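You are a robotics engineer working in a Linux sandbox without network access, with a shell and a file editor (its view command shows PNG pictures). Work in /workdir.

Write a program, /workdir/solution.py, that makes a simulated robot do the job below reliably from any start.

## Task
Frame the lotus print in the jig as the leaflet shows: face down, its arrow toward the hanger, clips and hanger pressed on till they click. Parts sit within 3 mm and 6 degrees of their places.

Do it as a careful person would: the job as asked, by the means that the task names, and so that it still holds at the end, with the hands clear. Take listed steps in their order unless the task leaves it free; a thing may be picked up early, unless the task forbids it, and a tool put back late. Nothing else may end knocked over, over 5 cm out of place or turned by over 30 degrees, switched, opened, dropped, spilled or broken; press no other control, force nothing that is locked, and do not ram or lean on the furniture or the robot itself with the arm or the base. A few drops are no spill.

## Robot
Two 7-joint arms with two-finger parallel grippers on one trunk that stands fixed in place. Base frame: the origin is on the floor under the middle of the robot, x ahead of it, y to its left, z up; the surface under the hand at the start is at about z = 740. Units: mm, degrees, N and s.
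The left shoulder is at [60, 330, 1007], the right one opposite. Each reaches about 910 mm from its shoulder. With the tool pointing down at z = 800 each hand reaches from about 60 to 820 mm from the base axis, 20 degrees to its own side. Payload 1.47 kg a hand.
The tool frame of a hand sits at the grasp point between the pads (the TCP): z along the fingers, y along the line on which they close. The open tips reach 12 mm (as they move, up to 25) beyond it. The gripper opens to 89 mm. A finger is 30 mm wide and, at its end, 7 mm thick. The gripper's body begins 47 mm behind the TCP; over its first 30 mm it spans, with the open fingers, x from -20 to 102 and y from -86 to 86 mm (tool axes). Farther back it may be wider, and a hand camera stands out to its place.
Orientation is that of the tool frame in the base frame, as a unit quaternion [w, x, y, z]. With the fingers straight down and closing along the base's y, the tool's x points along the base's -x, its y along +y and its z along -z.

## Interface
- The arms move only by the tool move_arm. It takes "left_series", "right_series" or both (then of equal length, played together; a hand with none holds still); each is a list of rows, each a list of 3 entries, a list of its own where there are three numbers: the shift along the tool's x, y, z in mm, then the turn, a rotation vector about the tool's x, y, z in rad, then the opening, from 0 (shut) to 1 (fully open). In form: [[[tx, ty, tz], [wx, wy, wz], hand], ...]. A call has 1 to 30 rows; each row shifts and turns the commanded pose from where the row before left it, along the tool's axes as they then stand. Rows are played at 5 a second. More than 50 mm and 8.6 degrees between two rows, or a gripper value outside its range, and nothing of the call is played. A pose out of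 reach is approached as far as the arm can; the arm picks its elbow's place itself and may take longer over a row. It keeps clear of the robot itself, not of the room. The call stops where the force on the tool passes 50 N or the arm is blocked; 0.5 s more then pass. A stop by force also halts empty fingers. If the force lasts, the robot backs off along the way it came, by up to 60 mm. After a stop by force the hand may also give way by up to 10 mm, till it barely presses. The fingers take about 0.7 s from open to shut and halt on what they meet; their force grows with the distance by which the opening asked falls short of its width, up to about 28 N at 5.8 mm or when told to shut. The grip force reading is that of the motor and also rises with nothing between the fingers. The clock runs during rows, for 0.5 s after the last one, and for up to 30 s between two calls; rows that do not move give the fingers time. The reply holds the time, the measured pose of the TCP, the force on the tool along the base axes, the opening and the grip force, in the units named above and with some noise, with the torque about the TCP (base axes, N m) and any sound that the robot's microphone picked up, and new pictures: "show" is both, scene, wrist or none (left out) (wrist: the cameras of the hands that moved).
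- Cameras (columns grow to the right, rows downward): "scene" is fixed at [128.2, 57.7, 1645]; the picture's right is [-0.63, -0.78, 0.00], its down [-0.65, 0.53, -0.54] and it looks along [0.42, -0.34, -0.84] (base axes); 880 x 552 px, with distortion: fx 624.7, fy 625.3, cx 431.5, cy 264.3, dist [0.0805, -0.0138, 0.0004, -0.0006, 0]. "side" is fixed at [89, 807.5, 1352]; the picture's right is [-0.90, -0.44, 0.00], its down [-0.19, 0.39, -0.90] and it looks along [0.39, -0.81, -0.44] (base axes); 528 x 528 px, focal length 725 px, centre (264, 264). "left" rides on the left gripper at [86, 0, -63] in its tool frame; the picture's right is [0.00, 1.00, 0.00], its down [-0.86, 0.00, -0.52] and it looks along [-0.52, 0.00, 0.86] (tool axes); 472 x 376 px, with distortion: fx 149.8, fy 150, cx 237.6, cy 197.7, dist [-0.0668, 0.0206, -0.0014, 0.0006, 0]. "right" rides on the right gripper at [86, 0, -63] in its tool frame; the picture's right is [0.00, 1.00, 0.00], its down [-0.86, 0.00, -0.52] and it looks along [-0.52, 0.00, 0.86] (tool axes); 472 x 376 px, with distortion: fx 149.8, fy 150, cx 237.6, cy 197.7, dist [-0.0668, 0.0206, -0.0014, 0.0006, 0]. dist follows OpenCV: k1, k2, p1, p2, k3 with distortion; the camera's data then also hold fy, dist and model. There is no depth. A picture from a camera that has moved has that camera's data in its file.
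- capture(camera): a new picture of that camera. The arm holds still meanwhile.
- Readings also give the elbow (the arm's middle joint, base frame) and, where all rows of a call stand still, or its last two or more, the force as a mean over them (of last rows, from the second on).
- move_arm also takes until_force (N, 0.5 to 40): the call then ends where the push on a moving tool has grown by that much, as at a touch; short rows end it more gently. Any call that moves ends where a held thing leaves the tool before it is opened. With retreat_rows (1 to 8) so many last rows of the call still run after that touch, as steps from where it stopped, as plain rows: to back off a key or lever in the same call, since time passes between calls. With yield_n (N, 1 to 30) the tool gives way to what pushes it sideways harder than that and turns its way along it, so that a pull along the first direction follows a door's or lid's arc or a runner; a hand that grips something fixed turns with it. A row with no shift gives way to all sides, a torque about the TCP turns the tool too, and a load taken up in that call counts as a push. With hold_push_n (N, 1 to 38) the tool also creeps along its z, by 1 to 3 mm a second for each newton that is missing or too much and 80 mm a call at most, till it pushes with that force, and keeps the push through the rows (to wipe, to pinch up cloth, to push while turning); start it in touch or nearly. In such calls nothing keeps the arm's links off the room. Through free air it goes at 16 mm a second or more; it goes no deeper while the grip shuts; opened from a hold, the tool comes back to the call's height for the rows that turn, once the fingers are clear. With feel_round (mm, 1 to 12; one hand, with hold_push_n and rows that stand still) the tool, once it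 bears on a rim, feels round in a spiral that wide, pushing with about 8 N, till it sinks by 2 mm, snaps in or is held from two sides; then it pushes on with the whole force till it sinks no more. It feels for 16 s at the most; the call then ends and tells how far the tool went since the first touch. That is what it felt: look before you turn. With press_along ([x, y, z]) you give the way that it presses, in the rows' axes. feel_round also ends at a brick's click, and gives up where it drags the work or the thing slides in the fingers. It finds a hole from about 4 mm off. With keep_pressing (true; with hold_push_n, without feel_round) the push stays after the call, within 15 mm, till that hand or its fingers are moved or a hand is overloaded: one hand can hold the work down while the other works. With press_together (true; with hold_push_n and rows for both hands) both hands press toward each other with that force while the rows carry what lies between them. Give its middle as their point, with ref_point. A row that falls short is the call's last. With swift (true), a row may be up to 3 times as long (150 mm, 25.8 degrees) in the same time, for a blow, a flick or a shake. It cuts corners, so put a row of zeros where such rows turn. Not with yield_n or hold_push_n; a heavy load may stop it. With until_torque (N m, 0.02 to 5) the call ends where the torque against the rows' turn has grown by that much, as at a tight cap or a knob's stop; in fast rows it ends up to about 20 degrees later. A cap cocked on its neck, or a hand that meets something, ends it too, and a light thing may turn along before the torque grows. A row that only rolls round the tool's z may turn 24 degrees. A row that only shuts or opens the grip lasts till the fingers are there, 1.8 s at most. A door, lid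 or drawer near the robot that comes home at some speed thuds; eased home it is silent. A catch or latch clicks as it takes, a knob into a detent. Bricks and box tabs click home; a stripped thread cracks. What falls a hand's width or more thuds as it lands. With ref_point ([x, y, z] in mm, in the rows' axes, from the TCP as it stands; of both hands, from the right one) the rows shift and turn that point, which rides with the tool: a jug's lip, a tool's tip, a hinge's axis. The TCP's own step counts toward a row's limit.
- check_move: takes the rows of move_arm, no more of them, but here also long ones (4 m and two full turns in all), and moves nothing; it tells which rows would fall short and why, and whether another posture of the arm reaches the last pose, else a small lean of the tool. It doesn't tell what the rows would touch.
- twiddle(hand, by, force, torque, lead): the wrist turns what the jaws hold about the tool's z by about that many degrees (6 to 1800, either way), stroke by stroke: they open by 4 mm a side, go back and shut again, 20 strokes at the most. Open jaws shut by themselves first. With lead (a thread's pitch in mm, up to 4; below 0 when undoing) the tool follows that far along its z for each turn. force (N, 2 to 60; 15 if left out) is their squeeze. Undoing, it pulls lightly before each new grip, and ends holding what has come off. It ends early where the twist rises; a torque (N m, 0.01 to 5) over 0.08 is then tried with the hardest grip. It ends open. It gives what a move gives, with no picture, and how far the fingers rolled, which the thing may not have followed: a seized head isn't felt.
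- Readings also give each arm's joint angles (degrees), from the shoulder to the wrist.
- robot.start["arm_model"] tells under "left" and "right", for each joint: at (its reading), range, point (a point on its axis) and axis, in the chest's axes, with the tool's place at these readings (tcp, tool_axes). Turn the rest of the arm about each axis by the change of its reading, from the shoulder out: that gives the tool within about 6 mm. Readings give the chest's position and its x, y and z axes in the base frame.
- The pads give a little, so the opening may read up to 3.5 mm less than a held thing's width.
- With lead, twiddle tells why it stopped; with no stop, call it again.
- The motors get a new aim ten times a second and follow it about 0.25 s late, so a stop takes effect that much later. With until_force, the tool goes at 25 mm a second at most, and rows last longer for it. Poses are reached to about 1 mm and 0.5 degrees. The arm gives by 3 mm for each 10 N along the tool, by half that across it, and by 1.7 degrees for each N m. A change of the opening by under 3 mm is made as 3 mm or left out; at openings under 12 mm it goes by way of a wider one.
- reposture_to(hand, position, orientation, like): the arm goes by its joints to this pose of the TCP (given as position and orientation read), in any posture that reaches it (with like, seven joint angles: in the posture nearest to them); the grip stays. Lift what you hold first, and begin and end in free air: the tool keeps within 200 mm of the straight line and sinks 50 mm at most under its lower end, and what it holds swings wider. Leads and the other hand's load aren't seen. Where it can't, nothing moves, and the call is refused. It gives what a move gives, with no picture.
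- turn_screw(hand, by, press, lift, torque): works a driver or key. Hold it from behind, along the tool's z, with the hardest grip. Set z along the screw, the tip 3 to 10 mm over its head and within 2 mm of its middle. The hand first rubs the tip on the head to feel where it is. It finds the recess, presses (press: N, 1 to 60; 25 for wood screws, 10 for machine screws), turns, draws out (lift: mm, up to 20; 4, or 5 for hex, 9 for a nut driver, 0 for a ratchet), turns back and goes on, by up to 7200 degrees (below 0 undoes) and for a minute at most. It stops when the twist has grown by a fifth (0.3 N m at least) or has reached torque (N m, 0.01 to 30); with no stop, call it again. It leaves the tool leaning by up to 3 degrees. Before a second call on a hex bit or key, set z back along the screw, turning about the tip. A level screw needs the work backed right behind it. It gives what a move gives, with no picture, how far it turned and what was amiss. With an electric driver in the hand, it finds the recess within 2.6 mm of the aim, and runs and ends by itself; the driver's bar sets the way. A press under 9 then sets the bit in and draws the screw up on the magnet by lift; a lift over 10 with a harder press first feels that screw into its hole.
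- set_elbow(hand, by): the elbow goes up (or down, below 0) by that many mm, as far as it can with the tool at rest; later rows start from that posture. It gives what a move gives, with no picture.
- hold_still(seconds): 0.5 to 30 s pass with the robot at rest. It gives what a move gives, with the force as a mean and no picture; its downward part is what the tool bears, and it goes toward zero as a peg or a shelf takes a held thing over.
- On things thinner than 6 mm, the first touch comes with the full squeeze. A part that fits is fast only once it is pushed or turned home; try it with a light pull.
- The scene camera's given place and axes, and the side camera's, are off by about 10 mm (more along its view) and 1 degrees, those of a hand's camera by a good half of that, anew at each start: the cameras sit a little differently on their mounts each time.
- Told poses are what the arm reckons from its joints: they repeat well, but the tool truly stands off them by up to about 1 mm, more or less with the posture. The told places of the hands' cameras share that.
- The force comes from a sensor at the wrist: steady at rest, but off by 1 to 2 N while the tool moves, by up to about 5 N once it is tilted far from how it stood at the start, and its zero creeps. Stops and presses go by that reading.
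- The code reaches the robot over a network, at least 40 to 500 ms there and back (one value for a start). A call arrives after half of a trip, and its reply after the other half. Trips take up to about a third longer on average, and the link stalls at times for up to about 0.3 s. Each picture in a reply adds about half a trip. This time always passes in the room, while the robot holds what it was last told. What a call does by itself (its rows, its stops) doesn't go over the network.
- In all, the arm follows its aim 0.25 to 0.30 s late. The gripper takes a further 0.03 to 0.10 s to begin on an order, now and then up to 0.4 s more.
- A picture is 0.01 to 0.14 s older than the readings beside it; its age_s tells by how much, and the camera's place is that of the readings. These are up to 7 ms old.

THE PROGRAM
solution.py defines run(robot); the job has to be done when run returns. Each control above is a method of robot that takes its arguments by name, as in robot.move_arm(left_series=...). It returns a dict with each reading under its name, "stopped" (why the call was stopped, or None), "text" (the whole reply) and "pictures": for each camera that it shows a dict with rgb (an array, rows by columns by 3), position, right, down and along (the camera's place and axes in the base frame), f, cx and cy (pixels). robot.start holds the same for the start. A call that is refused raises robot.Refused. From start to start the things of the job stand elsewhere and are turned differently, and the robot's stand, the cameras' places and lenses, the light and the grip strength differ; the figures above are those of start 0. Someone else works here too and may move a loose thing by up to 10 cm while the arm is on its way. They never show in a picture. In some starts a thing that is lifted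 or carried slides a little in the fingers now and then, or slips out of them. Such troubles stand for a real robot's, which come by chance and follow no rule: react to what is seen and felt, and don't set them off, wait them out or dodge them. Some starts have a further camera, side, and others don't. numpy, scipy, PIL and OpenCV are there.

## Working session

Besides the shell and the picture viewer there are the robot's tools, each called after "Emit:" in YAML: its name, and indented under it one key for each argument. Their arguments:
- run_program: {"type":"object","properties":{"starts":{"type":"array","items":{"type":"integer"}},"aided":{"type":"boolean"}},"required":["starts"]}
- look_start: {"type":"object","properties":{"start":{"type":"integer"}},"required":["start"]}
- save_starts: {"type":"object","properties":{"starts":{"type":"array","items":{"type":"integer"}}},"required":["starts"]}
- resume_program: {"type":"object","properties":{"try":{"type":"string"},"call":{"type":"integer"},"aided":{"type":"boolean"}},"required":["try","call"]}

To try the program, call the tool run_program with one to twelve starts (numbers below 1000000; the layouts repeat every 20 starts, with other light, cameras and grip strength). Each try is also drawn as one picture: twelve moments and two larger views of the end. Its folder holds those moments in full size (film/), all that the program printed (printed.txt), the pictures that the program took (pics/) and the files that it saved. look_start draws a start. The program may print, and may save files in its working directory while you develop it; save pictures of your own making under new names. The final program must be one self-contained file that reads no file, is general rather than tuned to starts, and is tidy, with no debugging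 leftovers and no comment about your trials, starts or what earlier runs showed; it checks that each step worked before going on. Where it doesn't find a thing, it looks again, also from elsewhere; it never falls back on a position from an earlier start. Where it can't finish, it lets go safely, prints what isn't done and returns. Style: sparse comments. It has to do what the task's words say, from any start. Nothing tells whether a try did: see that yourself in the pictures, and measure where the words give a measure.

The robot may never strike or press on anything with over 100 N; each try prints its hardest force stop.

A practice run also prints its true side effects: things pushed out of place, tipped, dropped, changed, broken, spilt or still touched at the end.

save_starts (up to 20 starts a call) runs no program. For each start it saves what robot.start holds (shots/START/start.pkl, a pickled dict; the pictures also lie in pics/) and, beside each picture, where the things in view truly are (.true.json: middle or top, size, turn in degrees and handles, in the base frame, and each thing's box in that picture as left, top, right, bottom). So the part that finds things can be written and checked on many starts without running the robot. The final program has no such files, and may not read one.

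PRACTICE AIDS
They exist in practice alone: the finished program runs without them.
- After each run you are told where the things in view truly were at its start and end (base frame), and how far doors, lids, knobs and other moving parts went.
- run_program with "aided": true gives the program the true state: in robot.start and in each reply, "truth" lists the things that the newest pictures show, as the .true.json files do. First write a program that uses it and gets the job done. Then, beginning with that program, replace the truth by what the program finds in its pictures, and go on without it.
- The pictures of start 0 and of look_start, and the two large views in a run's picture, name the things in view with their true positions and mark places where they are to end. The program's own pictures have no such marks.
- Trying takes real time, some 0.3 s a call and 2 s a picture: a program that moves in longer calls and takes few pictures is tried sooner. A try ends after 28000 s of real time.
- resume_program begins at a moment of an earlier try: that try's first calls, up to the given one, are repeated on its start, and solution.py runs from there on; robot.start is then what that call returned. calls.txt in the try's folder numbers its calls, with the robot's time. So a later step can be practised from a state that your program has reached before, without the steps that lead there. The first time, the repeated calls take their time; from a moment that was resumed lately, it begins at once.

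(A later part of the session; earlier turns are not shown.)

```bash
cd /workdir && cat src/p3_arm.py; cat src/p5_grasp.py
```

```text
def wire_points(prisms, spacing):
    body = Body(prisms)
    a, b = body.corners[body.edges.T]
    return np.concatenate([np.linspace(p, q, int(np.linalg.norm(q - p) / spacing) + 2) for p, q in zip(a, b)])


WIRES = {kind: wire_points(body.prisms, 3) for kind, body in PARTS.items()}


@functools.lru_cache(64)
def finger_points(width):
    y, z = width / 2, tip_reach(width)
    blade = [(x, y + out, z - up) for out, up in ((0, 0), (3.5, 0), (7, 0), (0, 8), (7, 8), (0, 20), (7, 20)) for x in np.linspace(-15.5, 15.5, 9)]
    rib = [(x, y + 14, z - up) for up in (12, 24) for x in (-7.5, 0, 7.5)]
    return np.concatenate(both_sides([np.array(blade + rib)]))


HOUSING = wire_points([box(-21, 21, -46, 46, -78, -47), box(-28, 28, -44, 44, -95, -70), prism(disc(0, 0, 40, 8), -150, -85),
                       box(68, 104, -18, 18, -85, -46), box(38, 76, -8, 8, -135, -78), box(-55, -28, -17, 17, -120, -77),
                       prism(disc(0, 0, 62, 8), -380, -150)], 11)


@functools.lru_cache(64)
def housing_points(width):
    y, z = width / 2, tip_reach(width)
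    links = [(y + 14, z - 32), (y + 18, z - 40), (y + 26, z - 47), (y + 34, z - 54), (y + 42, z - 62), (y + 42, z - 75)]
    return np.r_[HOUSING, [(x, side * y, z) for y, z in links for side in (1, -1) for x in (-18, -6, 6, 18)]]


class Relief:
    """Height map of a scene, for checking how far things stay above it."""
    CORNER, SIZE = np.array([100.0, -1100.0]), (900, 1600)

    def __init__(self, scene, table):
        self.maps = {0: np.full(self.SIZE, table, np.float32)}
        prisms = [apply(T, V) for body, T in scene for V in body.prisms]
        for V in sorted(prisms, key=lambda V: V[:, 2].max()):
            hull = cv2.convexHull((V[:, :2] - self.CORNER)[:, ::-1].round().astype(np.int32))
            cv2.fillConvexPoly(self.maps[0], hull, float(max(V[:, 2].max(), table)))

    def height(self, points, margin=0):
        if margin not in self.maps:
            self.maps[margin] = cv2.dilate(self.maps[0], cv2.getStructuringElement(cv2.MORPH_ELLIPSE, (2 * margin + 1,) * 2))
        i, j = np.moveaxis((np.asarray(points)[..., :2] - self.CORNER + 0.5).astype(int), -1, 0)
        return self.maps[margin][i.clip(0, self.SIZE[0] - 1), j.clip(0, self.SIZE[1] - 1)]

    def resting(self, T, foot):
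        """Where a thing that is about at pose T comes to rest on the points of its foot."""
        level = flat(*T[:2, 3], 0, yaw_of(T))
        plane = linprog([1, *foot.mean(0)[:2]], -np.c_[np.ones(len(foot)), foot[:, :2]], -self.height(apply(level, foot)), bounds=(None, None)).x
        return level @ shift(z=plane[0]) @ turn(np.degrees(np.arctan([plane[2], -plane[1], 0])))

    def gap(self, poses, points, margin):
        """For each pose, the least height of its points over whatever lies within a margin of them."""
        poses = np.asarray(poses)
        placed = points @ np.swapaxes(poses[..., :3, :3], -1, -2) + poses[..., None, :3, 3]
        return (placed[..., 2] - self.height(placed, margin)).min(-1)

    def hand_gap(self, poses, width, margin=8, load=None):
        points = np.r_[finger_points(width), housing_points(width)]
        return self.gap(poses, points if load is None else np.r_[points, load], margin)


def heading(T):
    return bearing(T[:3, 3] - SHOULDER)


def yaw_and_lean(T):
    """Splits a tool pose into a yaw and a tilt (a rotation vector in tool axes)."""
    axis = np.cross(-Z, T[:3, 2])
    lean = axis / max(np.linalg.norm(axis), 1e-9) * (180 - tilt_of(T))
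    upright = turn(-lean) @ T
    return bearing(-upright[:, 0]), lean @ upright[:3, :3]


def forearm(T):
    """About how the forearm points, in tool axes, with the elbow up."""
    wrist = apply(T, -330 * Z) - SHOULDER
    slope = np.radians(np.clip(8 + 0.016 * np.hypot(*wrist[:2]) + 0.165 * wrist[2], 10, 100))
    return (np.sin(slope) * unit(wrist * (1, 1, 0)) - np.cos(slope) * Z) @ T[:3, :3]


def wrist_turn(T):
    """About what the last joint reads at this pose; it ends near 175 either way."""
    return -bearing(forearm(T))


def strain(T):
    """0 for a pose that is easy for the arm, 1 at the end of its reach or where its wrist is wound up or straight."""
    wrist, bend = apply(T, -330 * Z) - SHOULDER, np.degrees(np.arccos(forearm(T)[2]))
    return max(0, (abs(wrist_turn(T)) - 130) / 32, (np.linalg.norm(wrist) - 660) / 65, (330 - np.hypot(*wrist[:2])) / 100, (26 - bend) / 14)


def reading_pose(reply, side):
    w, x, y, z = reply[side + "_orientation"]
    T = shift(*reply[side + "_position"])
    T[:3, :3] = Rotation.from_quat([x, y, z, w]).as_matrix()
    return T


def rows_for(start, poses, opening):
    steps = [inv(a) @ b for a, b in zip([start] + poses[:-1], poses)]
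    return [[D[:3, 3].tolist(), np.radians(rotvec_of(D)).tolist(), opening] for D in steps]


def line(start, end, step=45.0, degrees=8.0):
    D = inv(start) @ end
    n = int(max(np.linalg.norm(D[:3, 3]) / step, np.linalg.norm(rotvec_of(D)) / degrees)) + 1
    return [start @ shift(*D[:3, 3] * k / n) @ turn(rotvec_of(D) * k / n) for k in range(1, n + 1)]


class Arm:
    """The right arm. Every move is reckoned from the measured pose."""

    def __init__(self, robot):
        self.robot, self.asked, self.held, self.clicked, self.failed, self.zero = robot, WIDE, None, False, [], np.zeros(3)
        self.lens = {"told": MOUNT.copy(), "mount": MOUNT, "gain": np.ones(3, np.float32)}
        self.read(robot.start)

    def read(self, reply):
        self.reply, self.pose = reply, reading_pose(reply, "right")
        self.width, self.force = reply["right_grip_width"], np.array(reply["right_ft_force"])
        self.clicked |= any(sound in str(reply.get("heard")) for sound in ("snap", "click"))
        if self.held and ("left the tool" in str(reply["stopped"]) or self.width < self.held.grip / 3):
            thing, self.held = self.held, None
            thing.T = self.pose @ thing.in_hand
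            raise Lost(thing, "slipped out of the fingers")

    def call(self, control, **arguments):
        try:
            self.read(getattr(self.robot, control)(**arguments))
        except self.robot.Refused as refusal:
            raise Trouble(f"{control} was refused: {refusal}") from None

    def play(self, poses, settle=0, look=False, **options):
        """Plays poses as rows. Gives a view if asked to look, else whether a force stopped the call."""
        poses = list(poses) or [self.pose]
        rows = rows_for(self.pose, poses + poses[-1:] * settle, float(np.clip(self.asked / WIDE, 0, 1)))
        for i in range(0, len(rows), 30):
            show = {"show": "wrist"} if look and i + 30 >= len(rows) else {}
            self.call("move_arm", right_series=rows[i:i + 30], **show, **options)
            if self.reply["stopped"]:
                break
        if look:
            shown = self.reply.get("pictures") or {}
            return View(shown["right"], self.pose, self.width, self.lens) if "right" in shown else self.look()
        return bool(self.reply["stopped"])

    def load(self):
        return apply(self.held.in_hand, wire_points(self.held.body.prisms, 12)) if self.held else None

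    def look(self):
        reply = self.robot.capture(camera="right")
        self.clicked |= "snap" in str(reply.get("heard"))
        return View(reply["pictures"]["right"], self.pose, self.width, self.lens)

    def move(self, T, step=45.0, settle=1, **options):
        return self.play(line(self.pose, T, step), settle, **options)

    def rise(self, height, step=45.0, **options):
        return self.move(shift(z=height) @ self.pose, step, **options)

    def jaws(self, width, **options):
        self.asked = width
        return self.play([], 1, **options)

    def touch(self, *way, force=2.0, step=1.5):
        """Goes slowly through some poses till the push has grown by the force; tells whether it did."""
        legs = list(zip((self.pose,) + way, way))
        step = max(step, sum(np.linalg.norm((b - a)[:3, 3]) for a, b in legs) / (29 - len(legs)))
        return self.play([T for a, b in legs for T in line(a, b, step)], 1, until_force=force)

    def push(self, limit):
        """Pushes straight down, little by little, till a click or the force limit; then eases off."""
        inward = unit((SHOULDER - self.pose[:3, 3]) * (1, 1, 0))
        for i in range(int(limit / 2)):
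            load = self.force - self.zero
            if self.clicked or load[2] > limit:
                break
            self.move(shift(*0.13 * load * (1, 1, 0) + (2 if i else 3.5) * (0.3 * inward - Z)) @ self.pose)
            log('push', self.pose[:3, 3], self.force - self.zero, self.clicked)  #dbg
        self.move(shift(*(self.force - self.zero) * (0.13, 0.13, 0.4)) @ self.pose)

    def route(self, T, height, pace):
        """Poses up to a height, across and down to T. The wrist turns the way that it can go, and far only while upright."""
        (yaw0, lean0), (yaw1, lean1) = yaw_and_lean(self.pose), yaw_and_lean(T)
        yaw0 += 360 * round((180 + heading(self.pose) - self.reply["right_joint angles"][6] - yaw0) / 360)
        yaw1 += 360 * round((180 + heading(T) - wrist_turn(T) - yaw1) / 360)
        a, b = np.r_[self.pose[:2, 3], max(self.pose[2, 3], height), yaw0, lean0], np.r_[T[:2, 3], max(T[2, 3], height), yaw1, lean1]
        upright = [np.r_[c[:4], 0, 0, 0] for c in (a, b) if np.linalg.norm(c[4:]) > 20 and abs(yaw1 - yaw0) > 25]
        stops = [a]
        for c in upright + [b]:
            n = int(max(np.linalg.norm((c - stops[-1])[:3]) / 90, np.linalg.norm((c - stops[-1])[3:]) / 18) / pace) + 1
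            stops += list(np.linspace(stops[-1], c, n + 1)[1:])
        across = [hand(c[:3], c[3]) @ turn(c[4:]) for c in stops]
        up = line(self.pose, across[0], 45 * pace) if a[2] > self.pose[2, 3] else []
        return up, across[1:], (line(across[-1], T, 45 * pace) if b[2] > T[2, 3] else [])

    def raise_elbow(self):
        reach = unit(apply(self.pose, -330 * Z) - SHOULDER)
        elbow = np.array(self.reply["right_elbow"]) - SHOULDER
        if abs(unit(elbow - elbow @ reach * reach) @ unit(np.cross(Z, reach))) > 0.5:
            self.call("set_elbow", hand="right", by=250)

    def unwind(self):
        """Brings the arm back to its usual posture, high over the table."""
        self.rise(max(1080 - self.pose[2, 3], 0), 20)
        self.move(shift(*(np.array([450, -280, 1080]) - self.pose[:3, 3])) @ self.pose, 25)
        self.call("reposture_to", hand="right", position=[450, -280, 1080], orientation=[0, 1, 0, 0], like=[0, -15, 0, 115, 0, 80, 5])

    def travel(self, T, relief, width=None, settle=2, **options):
        """Goes to T at the lowest height that keeps the hand and its load clear."""
        widths, load = {self.width, self.width if width is None else width}, self.load()
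        for again in False, True:
            if again or self.reply["right_joint angles"][5] < 0:
                self.unwind()
            elif relief.hand_gap(self.pose, self.width, 3, load) > 4:
                self.raise_elbow()
            for height in np.arange(min(self.pose[2, 3], T[2, 3]), 1200, 12):
                up, across, down = self.route(T, height, 0.42 if self.held else 1.0)
                dense = [U for a, b in zip(([self.pose] + up)[-1:] + across, across) for U in line(a, b, 12)]
                if all(relief.hand_gap(dense, w, 8, load).min() > 7 for w in widths):
                    break
            else:
                raise Trouble("there is no free way for the hand")
            if width is not None and up and abs(width - self.asked) > 3:
                self.play(up)
                up = []
            self.asked = self.asked if width is None else width
            result = self.play(up + up[-1:] + across + (across[-1:] + down if down else []), settle, swift=not self.held, **options)
            if np.linalg.norm((self.pose - T)[:3, 3]) < 8 and np.linalg.norm(rotvec_of(inv(T) @ self.pose)) < 4:
                return result
        raise Trouble("the arm does not get where it should")

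    def take(self, thing, grip):
        """Comes down on a thing from close above and shuts the fingers on it."""
        if self.touch(grip.tool, force=4, step=3) and np.linalg.norm((self.pose - grip.tool)[:3, 3]) > 2:
            self.failed.append(grip.tool)
            raise Lost(thing, "has something in its way")
        self.jaws(0)
        off = (inv(self.pose) @ grip.tool)[:3, 3]
        log('take', thing.kind, grip.width, self.width, off, self.force)  #dbg
        least = max(grip.width - 4.2, grip.width / 3) if grip.direct else grip.width / 3
        if not least < self.width < grip.width + (2 if grip.direct else 4):
            self.failed.append(grip.tool)
            self.jaws(grip.opening)
            raise Lost(thing, "was missed by the fingers")
        self.held, thing.grip, thing.in_hand = thing, grip.width, shift(off[0], 0, off[2]) @ grip.in_hand

    def untried(self, grips):
        """Leaves out the grips that are much like one that has failed."""
        return (grip for grip in grips if not any(
            np.linalg.norm((T - grip.tool)[:3, 3]) < 7 and np.linalg.norm(rotvec_of(inv(T) @ grip.tool)) < 10 for T in self.failed))

    def release(self, play=6.0, **options):
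        thing, self.held = self.held, None
        thing.T = self.pose @ thing.in_hand
        return self.jaws(thing.grip + play, **options)

    def park_left(self):
        """Takes the left hand out of the way, above everything on the table."""
        start = reading_pose(self.reply, "left")
        up = shift(z=max(1050 - start[2, 3], 0)) @ start
        aside = shift(400 - up[0, 3], 480 - up[1, 3]) @ up
        self.call("move_arm", left_series=rows_for(start, line(start, up) + line(up, aside), 1.0)[:30])


def viewpoint(target, yaw, height, back=0.0, pitch=0.0):
    """Tool pose that has the camera a height over the target, and back from it on the camera's side."""
    T = hand((0, 0, 0), yaw, pitch)
    return shift(*(np.asarray(target) + apply(turn(Z * yaw), (-back, 0, height)) - (T @ MOUNT)[:3, 3])) @ T




Grip = collections.namedtuple("Grip", "tool in_hand width opening direct", defaults=(True,))


class Thing:
    def __init__(self, kind, body, T):
        self.kind, self.body, self.T = kind, body, T
        self.grip = self.in_hand = None

    @property
    def middle(self):
        return apply(self.T, self.body.corners.mean(0))


def bar_grip(offset, side, pitch, depth):
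    """Tool pose in a bar's axes that has the pads' lowest corner at an offset along it and a depth under its top."""
    T = hand((0, 0, 0), side, pitch)
    corner = apply(T, (-15 * np.sign(pitch), 0, tip_reach(BAR_WIDTH)))
    return shift(*(np.array([offset, BAR_WIDTH / 2, BAR_HEIGHT - depth]) - corner)) @ T


def bar_grips(bar, seat, relief):
    """Yields the grips, best first, with room for the hand both where the bar lies and at its seat."""
    half = bar.body.corners[:, 0].max()
    options = []
    for side, forward, pitch, depth in itertools.product((0, 180), np.arange(40 - half, half - 39, 12), (0, 10, -10, 20, -20), (9, 6.5)):
        G = bar_grip(forward * (1 if side else -1), side, pitch, depth)
        hard = max(strain(bar.T @ G), strain(shift(z=40) @ bar.T @ G), strain(seat @ G))
        if hard < 1:
            options.append((abs(forward - max(half - 95, 0)) / 30 + abs(pitch) / 8 + 4 * hard + 9 - depth, G))
    for _, G in sorted(options, key=lambda item: item[0]):
        if min(relief.hand_gap(bar.T @ G, BAR_WIDTH + 11, 2), relief.hand_gap(seat @ G, BAR_WIDTH + 6, 1)) > 0.7:
            yield Grip(bar.T @ G, inv(G), BAR_WIDTH, BAR_WIDTH + 11)


def pinches(part, lane):
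    """Ways to pinch a small part, in its axes: the closing line, the width and where the pads can bear."""
    square = np.array(list(itertools.product(np.linspace(-6, 6, 5), repeat=2)))
    if part.kind == "key":
        flanks = [(x, 0, z) for x in (-9, 9) for z in np.linspace(-6, 6, 5)]
        askew = lane @ part.T[:3, :3]
        return [(X, 18, np.insert(square, 0, 0, 1)), (Y, 12, np.array(flanks)), (Z, 12, np.insert(square * (1.4, 0.7), 2, 0, 1)),
                (askew, round(np.ptp(part.body.corners @ askew)) + 0.5, np.outer(np.linspace(-6, 6, 5), part.T[2, :3]))]
    end, hub = part.body.corners[:, 0].max(), np.outer(np.linspace(-7, 7, 8), Z)
    return [(apply(turn(Z * angle), Y), 14, hub) for angle in range(0, 180, 15)] + [
        (Z, 14, np.c_[np.r_[disc(0, 0, 6.5, 12), disc(0, 0, 3, 6)], np.zeros(18)]),
        (X, end + 7, np.array([((end - 7) / 2, y, -6) for y in (-2, 0, 2)]))]


def pad_faces(width):
    x, z = np.meshgrid(np.linspace(-15.5, 15.5, 17), tip_reach(width) - np.arange(0, 20, 2.0))
    return np.concatenate([np.c_[x.ravel(), np.full(x.size, side * width / 2), z.ravel()] for side in (1, -1)])


def tipping(kind, in_hand):
    """The tool pitch at which to set a held part down, and its tilt from upright then."""
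    pitches = np.arange(-20, 66, 2.5)
    up = in_hand[0, 2] * np.sin(np.radians(pitches)) - in_hand[2, 2] * np.cos(np.radians(pitches))
    tilts = np.degrees(np.arccos(np.clip(abs(up) if kind == "key" else up, -1, 1)))
    best = (tilts + 0.05 * abs(pitches)).argmin()
    return pitches[best], tilts[best]


def is_upright(part):
    return min(tilt_of(part.T), 180 - tilt_of(part.T) if part.kind == "key" else 180) < 8


def pinch_options(part, relief, lane):
    """Yields (cost, tool pose, the part's pose in the hand, width, whether the pads hold it true)."""
    for axis, width, patch in pinches(part, lane):
        across, patch = part.T[:3, :3] @ axis, apply(part.T, patch)
        for y, pitch in itertools.product((across, -across) if abs(across[2]) < 0.36 else (), (0, 12, -12, 24, -24, 36)):
            R = np.eye(4)
            R[:3, 0] = unit(np.cross(y, -Z))
            R[:3, 1:3] = np.c_[y, np.cross(R[:3, 0], y)]
            R = R @ turn(Y * pitch)
            local = apply(inv(R), patch)
            for roll in (0, 9, -9, 18, -18) if part.kind == "key" else (0,):
                middle = shift(*patch.mean(0))
                rolled = middle @ R @ turn(X * roll) @ inv(middle @ R)
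                near = rolled @ middle @ R @ shift(z=-32)
                hard = strain(near)
                if hard >= 1 or relief.gap([near @ shift(x) for x in (-13, 0, 13)], housing_points(width), 0).max() < 0:
                    continue
                for slide, bite in itertools.product((0, 3, -3, 6, -6, 9, -9, 13, -13, 17, -17), (3, 4.5, 6, 8, 10, 12)):
                    x, tip = local[:, 0].mean() - slide, local[:, 2].min() + bite
                    inset = np.minimum(tip - local[:, 2], 15 - abs(local[:, 0] - x))
                    if inset.max() < 2.5 + abs(roll) / 6:
                        continue
                    true = part.kind != "key" or width == 18 or np.ptp(local[inset > 0.5][:, ::2], axis=0).max() > 13
                    T = R @ shift(x, local[:, 1].mean(), tip - tip_reach(width))
                    cost = (abs(pitch) + abs(slide) + 4 * abs(roll)) / 12 + 3 * hard + 9 / inset.max() + 12 * (inset.max() < 3.5)
                    yield cost + 2 * (width > 20) + 12 * abs(y[2]) + 2 * (not true), rolled @ T, inv(T) @ part.T, width, true


def part_grips(part, relief, lane, can_seat):
    """Yields the grips of a small part, best first: those that let it be seated at once, then those that let it be set upright."""
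    options = []
    for cost, T, in_hand, width, true in pinch_options(part, relief, lane):
        pitch, tilt = tipping(part.kind, in_hand)
        down, corners = turn(Y * pitch)[2, :3], np.array([(x, 0, tip_reach(width)) for x in (-15, 15)])
        sticks_out = (apply(in_hand, part.body.corners) @ down).max() - (corners @ down).max()
        direct = bool(true and is_upright(part) and sticks_out > 4.5)
        detour = 10 + max(3 - sticks_out, 0) / 2 + (tilt / 10 if tilt < 33 else 12 + 10 * (tilt > 125))
        for tight, margin, play in (0, 3, 8), (3, 2, 8), (25, 1, 5):
            grip = Grip(T, in_hand, width, width + play, True)
            options += [(cost + tight, margin, grip)] * direct + [(cost + tight + detour, margin, grip._replace(direct=False))]
    for _, margin, grip in sorted(options, key=lambda item: item[0]):
        if (relief.gap(grip.tool, finger_points(grip.opening), margin) > min(margin, 1.5)
                and relief.gap([grip.tool @ shift(z=-back) for back in (0, 12, 30)], housing_points(grip.opening), 4).min() > 4
                and part.body.distance(grip.in_hand, pad_faces(grip.width + 4)).min() > 1.7 and (not grip.direct or can_seat(grip.in_hand))):
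            yield grip
```

```bash
cd /workdir && cat src/p1_shapes.py src/p2_vision.py
```

```text
"""Frames a print in a jig with the right arm and its hand camera."""
import collections
import functools
import itertools

import cv2
import numpy as np
from scipy.ndimage import gaussian_filter1d
from scipy.optimize import linprog
from scipy.spatial.transform import Rotation

X, Y, Z = np.eye(3)
DOWN = np.diag([-1.0, 1.0, -1.0, 1.0])
SHOULDER = np.array([60.0, -330.0, 1007.0])
TABLE = 740.0
WIDE = 88.8


class Trouble(Exception):
    pass


class Lost(Trouble):
    def __init__(self, thing, how="is not where it was"):
        super().__init__(f"the {thing.kind} {how}")
        self.thing = thing


# Poses are 4 x 4 matrices; angles are in degrees.

def unit(v):
    return np.asarray(v, float) / np.linalg.norm(v)


def shift(x=0.0, y=0.0, z=0.0):
    T = np.eye(4)
    T[:3, 3] = x, y, z
    return T


def turn(rotvec):
    T = np.eye(4)
    T[:3, :3] = cv2.Rodrigues(np.radians(np.asarray(rotvec, float)))[0]
    return T


def rotvec_of(T):
    return np.degrees(Rotation.from_matrix(T[:3, :3]).as_rotvec())


def inv(T):
    U = np.eye(4)
    U[:3, :3] = T[:3, :3].T
    U[:3, 3] = -T[:3, 3] @ T[:3, :3]
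    return U


def apply(T, points):
    return np.asarray(points, float) @ T[:3, :3].T + T[:3, 3]


def flat(x, y, z, yaw=0.0):
    return shift(x, y, z) @ turn(Z * yaw)


def nudge(T, x):
    return T @ shift(*x[:3]) @ turn(x[3:6])


def wrap(angle, period=360.0):
    return (angle + period / 2) % period - period / 2


def bearing(v):
    return np.degrees(np.arctan2(v[1], v[0]))


def yaw_of(T):
    return bearing(T[:, 0])


def tilt_of(T):
    return np.degrees(np.arccos(np.clip(T[2, 2], -1, 1)))


def apart(a, b):
    return np.linalg.norm(np.asarray(a)[:2] - np.asarray(b)[:2])


def hand(point, yaw, pitch=0.0, roll=0.0):
    """Tool pointing down. At yaw 180 the camera is on the far side; a positive pitch raises it."""
    return flat(*point, yaw) @ DOWN @ turn(Y * pitch) @ turn(X * roll)


def rect(x0, x1, y0, y1):
    return [(x0, y0), (x1, y0), (x1, y1), (x0, y1)]


def disc(x, y, radius, corners=20):
    a = np.arange(corners) * 2 * np.pi / corners
    return np.c_[x + radius * np.cos(a), y + radius * np.sin(a)]


def prism(polygon, low, high, along=2):
    ends = np.concatenate([np.c_[polygon, np.full(len(polygon), float(h))] for h in (low, high)])
    return ends[:, ([2, 0, 1], [0, 2, 1], [0, 1, 2])[along]]


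def box(x0, x1, y0, y1, z0, z1):
    return prism(rect(x0, x1, y0, y1), z0, z1)


class Body:
    """A union of convex prisms. Its tint, if any, lets the edge search ignore its own shading."""

    def __init__(self, prisms, tint=None):
        self.prisms, self.tint = prisms, tint
        self.corners = np.concatenate(prisms)
        edges, sides, normals, offsets, self.starts = [], [], [], [], []
        first = 0
        for V in prisms:
            n = len(V) // 2
            i = np.arange(n)
            j = (i + 1) % n
            cap = np.cross(V[1] - V[0], V[2] - V[1])
            N = np.r_[np.cross(V[j] - V[i], V[i + n] - V[i]), [cap, cap]]
            on = np.r_[V[:n], V[[0, n]]]
            N *= (np.sign(((on - V.mean(0)) * N).sum(1)) / np.linalg.norm(N, axis=1))[:, None]
            self.starts.append(len(normals))
            edges += list(first + np.r_[np.c_[i, j], np.c_[i + n, j + n], np.c_[j, j + n]])
            sides += list(len(normals) + np.r_[np.c_[i, i * 0 + n], np.c_[i, i * 0 + n + 1], np.c_[i, j]])
            normals += list(N)
            offsets += list((N * on).sum(1))
            first += 2 * n
        self.edges, self.sides, self.normals, self.offsets = map(np.array, (edges, sides, normals, offsets))

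    def depth(self, T, rays):
        """Distance along each ray from the origin to the body at pose T; inf where it misses."""
        slope = rays @ T[:3, :3] @ self.normals.T
        with np.errstate(divide="ignore", invalid="ignore"):
            t = (self.offsets - self.normals @ inv(T)[:3, 3]) / slope
        enter = np.maximum.reduceat(np.where(slope < 0, t, -np.inf), self.starts, 1)
        leave = np.minimum.reduceat(np.where(slope >= 0, t, np.inf), self.starts, 1)
        return np.where((enter < leave) & (leave > 0), enter, np.inf).min(1)

    def distance(self, T, points):
        """Lower bound of each point's distance from the body at pose T; negative inside."""
        heights = apply(inv(T), points) @ self.normals.T - self.offsets
        return np.maximum.reduceat(heights, self.starts, -1).min(-1)


def tip_reach(width):
    return np.sqrt(55 ** 2 - (width / 2 - 9) ** 2) - 29.9


def both_sides(prisms):
    return [V * (1, side, 1) for V in prisms for side in (1, -1)]


def pads(width):
    y, z = width / 2 + 0.2, tip_reach(width) - 2.4
    face = [(-15, z - 42), (15.8, z - 42), (15.8, z - 2.4), (14.4, z), (-13.6, z), (-15, z - 2.4)]
    return Body(both_sides([prism(face, y, y + 6.7, 1), box(-6.8, 7.6, y + 5, y + 13.7, z - 42, z - 10.4)]))


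def knuckles(width):
    y, z = width / 2, tip_reach(width)
    links = [(y, z - 41), (y + 18, z - 39), (y + 36, z - 58), (y + 36, z - 70), (48, -95), (10, -80)]
    return Body(both_sides([prism(links, -18, 18, 0)]) + [box(-21, 21, -46, 46, -80, -46)])


# The jig's origin is on its floor, a bar's under the middle of its outer face, with y inward.
JIG_FLOOR, BAR_HEIGHT, BAR_WIDTH, LONG, SHORT = 12.0, 16.0, 28.0, 117.9, 92.5
JIG_BASE = Body([box(-136.9, 136.9, -111.5, 111.5, -JIG_FLOOR, 0)])
JIG_BLOCKS = Body(both_sides([V * (end, 1, 1) for end in (1, -1) for V in (
    prism([(93.5, 0), (108.5, 0), (108.5, 8), (96, 8), (93.5, 5.5)], 78.9, 133.9, 0),
    prism([(118.9, 0), (133.9, 0), (133.9, 8), (121.4, 8), (118.9, 5.5)], 53.5, 93.51, 1))]))


def bar_body(half):
    w, along, inward = BAR_WIDTH, unit([-1, 1]), unit([-1, -1])
    pocket = np.array([half - 14, 14])
    a, d = pocket - 4.1 * along, pocket + 4.1 * along
    b, c = pocket - 6.8 * along + 9.5 * inward, pocket + 6.8 * along + 9.5 * inward
    top = [[(half, 0), a, b, (b[0], 0)], [(b[0], 0), b, c, (c[0], w), (0, w), (0, 0)], [c, d, (half - w, w)]]
    lip = prism([(-half, 0), (half, 0), (half - 34, 34), (34 - half, 34)], 0, 4)
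    return Body([lip] + [prism(p, 4, BAR_HEIGHT) * (end, 1, 1) for p in top for end in (1, -1)], (150, 100, 65))


BARS = {LONG: bar_body(LONG), SHORT: bar_body(SHORT)}
PIN = Body([prism(disc(0, 0, 2, 12), 0, 5)])
PINS = {"long bar": (-45, 45), "pinned short bar": (0,)}
PIN_INSET, BOARD_HEIGHT = 18.0, 6.0

# The rack's origin is on its plate, a sheet's in the middle of the edge that it stands on.
PLATE_HEIGHT, SHEET_X, SHEET_HALF, SHEET_HEIGHT = 8.0, 60.3, 88.9, 127.0
SLOTS = {"mount": 90.0, "backing": 30.0, "pane": -30.0, "print": -90.0}
THICK = {"mount": 2.0, "backing": 4.0, "pane": 3.0, "print": 2.0}
PLATE = Body([box(-159, 159, -124, 124, -PLATE_HEIGHT, 0)])
RAILS = Body([box(SHEET_X - 70, SHEET_X + 70, y + side * (THICK[name] / 2 + 1), y + side * (THICK[name] / 2 + 9), 0, 21)
              for name, y in SLOTS.items() for side in (1, -1)])
SHEETS = {name: Body([box(-SHEET_HALF, SHEET_HALF, -t / 2, t / 2, 0, SHEET_HEIGHT)]) for name, t in THICK.items()}
SHEETS["mount"] = Body([box(x0, x1, -1, 1, z0, z1) for x0, x1, z0, z1 in (
    (-88.9, 88.9, 0, 18), (-88.9, 88.9, 109, 127), (-88.9, -70.9, 0, 127), (70.9, 88.9, 0, 127))])

# A small part's origin is in its middle or that of its hub; x runs along the key, tab or ring.
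RING = [prism([disc(20, 0, r, 8)[k] for r, k in ((9.6, i - 1), (9.6, i), (5, i), (5, i - 1))], -7, -5) for i in range(8)]
PARTS = {
    "key": Body([prism([(0, -3.4), (9 * end, -6), (9 * end, 6), (0, 3.4)], -6, 6) for end in (1, -1)], (160, 50, 50)),
    "clip": Body([prism(disc(0, 0, 7, 16), -7, 7), box(0, 23.7, -4.3, 4.3, -7, -4.5)]),
    "hanger": Body([prism(disc(0, 0, 7, 16), -7, 7), box(0, 14, -5, 5, -7, -5)] + RING, (150, 110, 30)),
}
HALF_HEIGHT = {"key": 6.0, "clip": 7.0, "hanger": 7.0}
COUNTS = {"key": 4, "hanger": 1, "clip": 4}
HALF_POCKETS = [Body([prism([(0, -4.1), (9.8 * end, -6.8), (9.8 * end, 6.8), (0, 4.1)], -0.1, 0)]) for end in (1, -1)]
POCKET = Body([half.prisms[0] for half in HALF_POCKETS])
MOUNT = shift(86.1, 0, -63.6) @ turn(Y * -31.13) @ turn(Z * 90)


class View:
    """A picture of the hand camera. `lens` holds its told and its true mount, and its colour gain."""

    def __init__(self, picture, reading, width, lens):
        self.told = shift(*picture["position"])
        u, _, vt = np.linalg.svd(np.array([picture["right"], picture["down"], picture["along"]], float).T)
        self.told[:3, :3] = u @ vt
        self.reading, self.width, self.lens, self.rgb = reading, width, lens, picture["rgb"]
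        self.K = np.array([[picture["f"], 0, picture["cx"]], [0, picture.get("fy", picture["f"]), picture["cy"]], [0, 0, 1]])
        self.dist = np.array(picture.get("dist", np.zeros(5)), float)
        self.pads, self.knuckles = pads(width), knuckles(width)

    @property
    def tool(self):
        return self.told @ inv(self.lens["told"])

    @property
    def camera(self):
        return self.tool @ self.lens["mount"]

    @property
    def image(self):
        return self.rgb.astype(np.float32) * self.lens["gain"]

    def seen(self, T):
        return inv(self.camera) @ T

    def gripper(self):
        T = inv(self.lens["mount"])
        return [(self.pads, T), (self.knuckles, T)]

    def pixels(self, local):
        z = np.maximum(local[..., 2], 1e-3)
        x, y = np.clip(local[..., 0] / z, -3, 3), np.clip(local[..., 1] / z, -3, 3)
        r2 = x * x + y * y
        k1, k2, p1, p2, k3 = self.dist
        g = 1 + r2 * (k1 + r2 * (k2 + r2 * k3))
        u = x * g + 2 * p1 * x * y + p2 * (r2 + 2 * x * x)
        v = y * g + 2 * p2 * x * y + p1 * (r2 + 2 * y * y)
        return np.stack([u * self.K[0, 0] + self.K[0, 2], v * self.K[1, 1] + self.K[1, 2]], -1)

    def project(self, points):
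        return self.pixels(apply(inv(self.camera), points))

    def rays(self, uv):
        ideal = cv2.undistortPointsIter(np.asarray(uv, float).reshape(-1, 1, 2), self.K, self.dist, None, None, (1, 12, 0))
        rays = np.c_[ideal[:, 0], np.ones(len(ideal))]
        return rays / np.linalg.norm(rays, axis=1, keepdims=True)

    def inside(self, uv, margin=4):
        h, w = self.rgb.shape[:2]
        return (uv[..., 0] > margin) & (uv[..., 0] < w - 1 - margin) & (uv[..., 1] > margin) & (uv[..., 1] < h - 1 - margin)

    def shows(self, point, scene):
        local = apply(inv(self.camera), point)
        solids = self.gripper() + [(body, self.seen(T)) for body, T in scene]
        return local[2] > 10 and self.inside(self.pixels(local), 10) and all(
            body.depth(T, unit(local)[None])[0] > np.linalg.norm(local) - 6 for body, T in solids)

    def blind(self, margin=4):
        """The pixels that the gripper may cover."""
        mask = np.zeros(self.rgb.shape[:2], np.uint8)
        for body, T in self.gripper():
            for V in body.prisms:
                cv2.fillConvexPoly(mask, cv2.convexHull(self.pixels(apply(T, V)).round().astype(np.int32)), 1)
        return cv2.dilate(mask, np.ones((2 * margin + 1,) * 2)) > 0

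    def sample(self, layer, points, scene=()):
        """Values of a picture layer at a grid of base points; nan where these are out of sight."""
        local = apply(inv(self.camera), points)
        uv = self.pixels(local).astype(np.float32)
        layer = np.where(self.blind().reshape(layer.shape[:2] + (1,) * (layer.ndim - 2)), np.nan, layer)
        values = cv2.remap(layer.astype(np.float32), uv[..., 0], uv[..., 1], cv2.INTER_LINEAR)
        shown = self.inside(uv, 1) & (local[..., 2] > 10)
        reach = np.linalg.norm(local, axis=-1)
        for body, T in scene:
            if shown.any():
                shown[shown] = body.depth(self.seen(T), local[shown] / reach[shown, None]) > reach[shown]
        values[~shown] = np.nan
        return values

    def outline(self, body, T, others, spacing, creases=False):
        """Visible silhouette points of a body at camera-frame pose T, with pixels and outward normals."""
        facing = (body.normals @ inv(T)[:3, 3] > body.offsets)[body.sides]
        edges = body.edges[facing.any(1) if creases else facing[:, 0] != facing[:, 1]]
        corners = apply(T, body.corners)
        edges = edges[(corners[edges, 2] > 5).all(1)]
        a, b = corners[edges[:, 0]], corners[edges[:, 1]]
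        lengths = np.linalg.norm(b - a, axis=1) * self.K[0, 0] / np.linalg.norm(a + b, axis=1) * 2
        ends = np.r_[0, np.cumsum(lengths)]
        at = np.arange(spacing / 2, ends[-1], spacing)
        k = np.searchsorted(ends, at) - 1
        points = a[k] + (b - a)[k] * ((at - ends[k]) / lengths[k])[:, None]
        uv = self.pixels(points)
        tangent = self.pixels(points + (b - a)[k] * 1e-3) - uv
        keep = self.inside(uv) & (np.linalg.norm(tangent, axis=1) > 1e-9)
        points, uv, tangent = points[keep], uv[keep], tangent[keep]
        if not len(points):
            return points, uv, tangent
        normals = tangent[:, ::-1] * (1, -1) / np.linalg.norm(tangent, axis=1, keepdims=True)
        reach = np.linalg.norm(points, axis=1)
        if creases:
            keep = body.depth(T, points / reach[:, None]) > reach - 0.7
        else:
            ahead, behind = (np.isfinite(body.depth(T, self.rays(uv + s * normals))) for s in (0.5, -0.5))
            normals[ahead] *= -1
            keep = ahead != behind
        points, uv, normals, reach = points[keep], uv[keep], normals[keep], reach[keep]
        keep = np.ones(len(points), bool)
        for s in (2, -2) if len(points) else ():
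            rays = self.rays(uv + s * normals)
            for other, U in others:
                keep &= other.depth(U, rays) > reach - 1.5
        return apply(inv(T), points[keep]), uv[keep], normals[keep]


def in_sight(eye, points, scene):
    """Whether no body of a scene hides any of the points from an eye."""
    reach = np.linalg.norm(points - eye, axis=1)
    return all((body.depth(shift(*-eye) @ T, (points - eye) / reach[:, None]) > reach - 8).all() for body, T in scene)


def find_edges(image, uv, normals, radius, tint=None):
    """Offset along each normal to the strongest nearby edge, and that edge's strength."""
    steps = np.arange(-radius - 2, radius + 2.01, 0.25)
    profile = 0
    for side in (-0.8, 0, 0.8):
        at = (uv + side * normals[:, ::-1] * (-1, 1))[:, None] + normals[:, None] * steps[:, None]
        profile += cv2.remap(image, *at.astype(np.float32).transpose(2, 0, 1), cv2.INTER_CUBIC, borderMode=cv2.BORDER_REPLICATE) / 3
    if tint is not None:
        profile = 2 * (profile - 0.9 * (profile @ unit(tint))[..., None] * unit(tint))
    slope = 4 * np.linalg.norm(gaussian_filter1d(profile, 2.0, axis=1, order=1), axis=2)
    peaks = np.where((slope >= np.roll(slope, 1, 1)) & (slope > np.roll(slope, -1, 1)) & (abs(steps) <= radius), slope, 0)
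    i, k = np.arange(len(uv)), (peaks * np.exp(-0.5 * (steps / radius) ** 2)).argmax(1).clip(1, len(steps) - 2)
    before, at, after = slope[i, k - 1], slope[i, k], slope[i, k + 1]
    return steps[k] + 0.125 * (before - after) / np.minimum(before - 2 * at + after, -1e-6), peaks[i, k]


def fit(views, model, sigma, scene=(), radii=(3, 2, 1.5, 1.2), spacing=2.5, start=None, passive=0):
    """Moves parameters x, from zero, till the bodies model(x, view) (camera frame) lie on the pictures' edges.

    Returns x and, for each body, the share of its outline that lies on an edge and the number of points tried.
    A model that holds the gripper itself ends with passive bodies, which only hide others.
    """
    sigma = np.asarray(sigma, float)
    x = np.zeros(len(sigma)) if start is None else np.array(start, float)
    images = [view.image for view in views]
    for radius in radii:
        matches, tried = [], 0
        for view, image in zip(views, images):
            bodies = model(x, view)
            fixed = [(body, view.seen(T)) for body, T in scene] + ([] if passive else view.gripper())
            counts = np.zeros(len(bodies))
            for i, (body, T) in enumerate(bodies[:len(bodies) - passive]):
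                points, uv, normals = view.outline(body, T, bodies[:i] + bodies[i + 1:] + fixed, spacing)
                counts[i] = len(points)
                if len(points):
                    offset, strength = find_edges(image, uv, normals, radius, body.tint)
                    ok = strength > 3
                    matches.append((view, i, points[ok], (uv + offset[:, None] * normals)[ok], normals[ok]))
            tried = tried + counts
        if not matches:
            return x, np.zeros(len(tried)), tried

        def misfit(x):
            placed = {id(view): model(x, view) for view in views}
            return np.concatenate([((view.pixels(apply(placed[id(view)][i][1], points)) - uv) * normals).sum(1)
                                   for view, i, points, uv, normals in matches])

        r = misfit(x)
        J = np.array([(misfit(x + d) - r) / 0.01 for d in np.eye(len(x)) * 0.01]).T
        step = np.zeros(len(x))
        for scale in (radius, radius / 2) + (max(0.3, radius / 5),) * 6:
            weight = 1 / (1 + ((r + J @ step) / scale) ** 2) / 0.5 ** 2
            step = -np.linalg.solve(J.T * weight @ J + np.diag(sigma ** -2), J.T * weight @ r + x / sigma ** 2)
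        x = x + step
    owner = np.concatenate([np.full(len(m[2]), m[1]) for m in matches])
    return x, np.bincount(owner, abs(r + J @ step) < 0.7, len(tried)) / np.maximum(tried, 1), tried


def fit_pose(views, bodies, T, sigma, scene=(), **options):
    """Refines the common base pose T of some bodies; sigma is the prior spread in their own axes."""
    x, share, tried = fit(views, lambda x, view: [(body, view.seen(nudge(T, x))) for body in bodies], sigma, scene, **options)
    return nudge(T, x), share @ tried / max(tried.sum(), 1), tried.sum()


def chroma(image):
    """Log ratios red to green and green to blue, and the log brightness."""
    r, g, b = np.log(cv2.GaussianBlur(image, (0, 0), 0.6) + 6).transpose(2, 0, 1)
    return r - g, g - b, (r + g + b) / 3


def grid(frame, x_range, y_range, step):
    x, y = np.meshgrid(np.arange(*x_range, step), np.arange(*y_range, step), indexing="ij")
    return apply(frame, np.stack([x, y, 0 * x], -1))


def pooled(layers, unseen=0.0):
    layers = np.array(layers)
    count = np.isfinite(layers).sum(0)
    return np.where(count > 0, np.nansum(layers, 0) / np.maximum(count, 1), unseen).astype(np.float32)


def match_outline(layer, points, polygon, yaws, rim=8.0):
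    """Best flat pose, for each yaw, of a polygon on a top-view layer (1 on the thing, 0 off it), best first."""
    step = np.linalg.norm(points[1, 0] - points[0, 0])
    reach = int((np.linalg.norm(polygon, axis=1).max() + rim) / step) + 2
    found = []
    for yaw in yaws:
        corners = apply(turn(Z * yaw), np.c_[polygon, np.zeros(len(polygon))])[:, 1::-1] / step + reach
        shape = cv2.fillConvexPoly(np.zeros((2 * reach + 1,) * 2, np.float32), (corners * 16).astype(np.int32), 1, shift=4)
        around = cv2.dilate(shape, cv2.getStructuringElement(cv2.MORPH_ELLIPSE, (2 * int(rim / step) + 1,) * 2)) - shape
        score = cv2.filter2D(layer, -1, shape / shape.sum() - 0.5 * around / around.sum(), borderType=cv2.BORDER_CONSTANT)
        at = np.unravel_index(score.argmax(), score.shape)
        found.append((float(score[at]), flat(*points[at], yaw)))
    return sorted(found, key=lambda item: -item[0])
```

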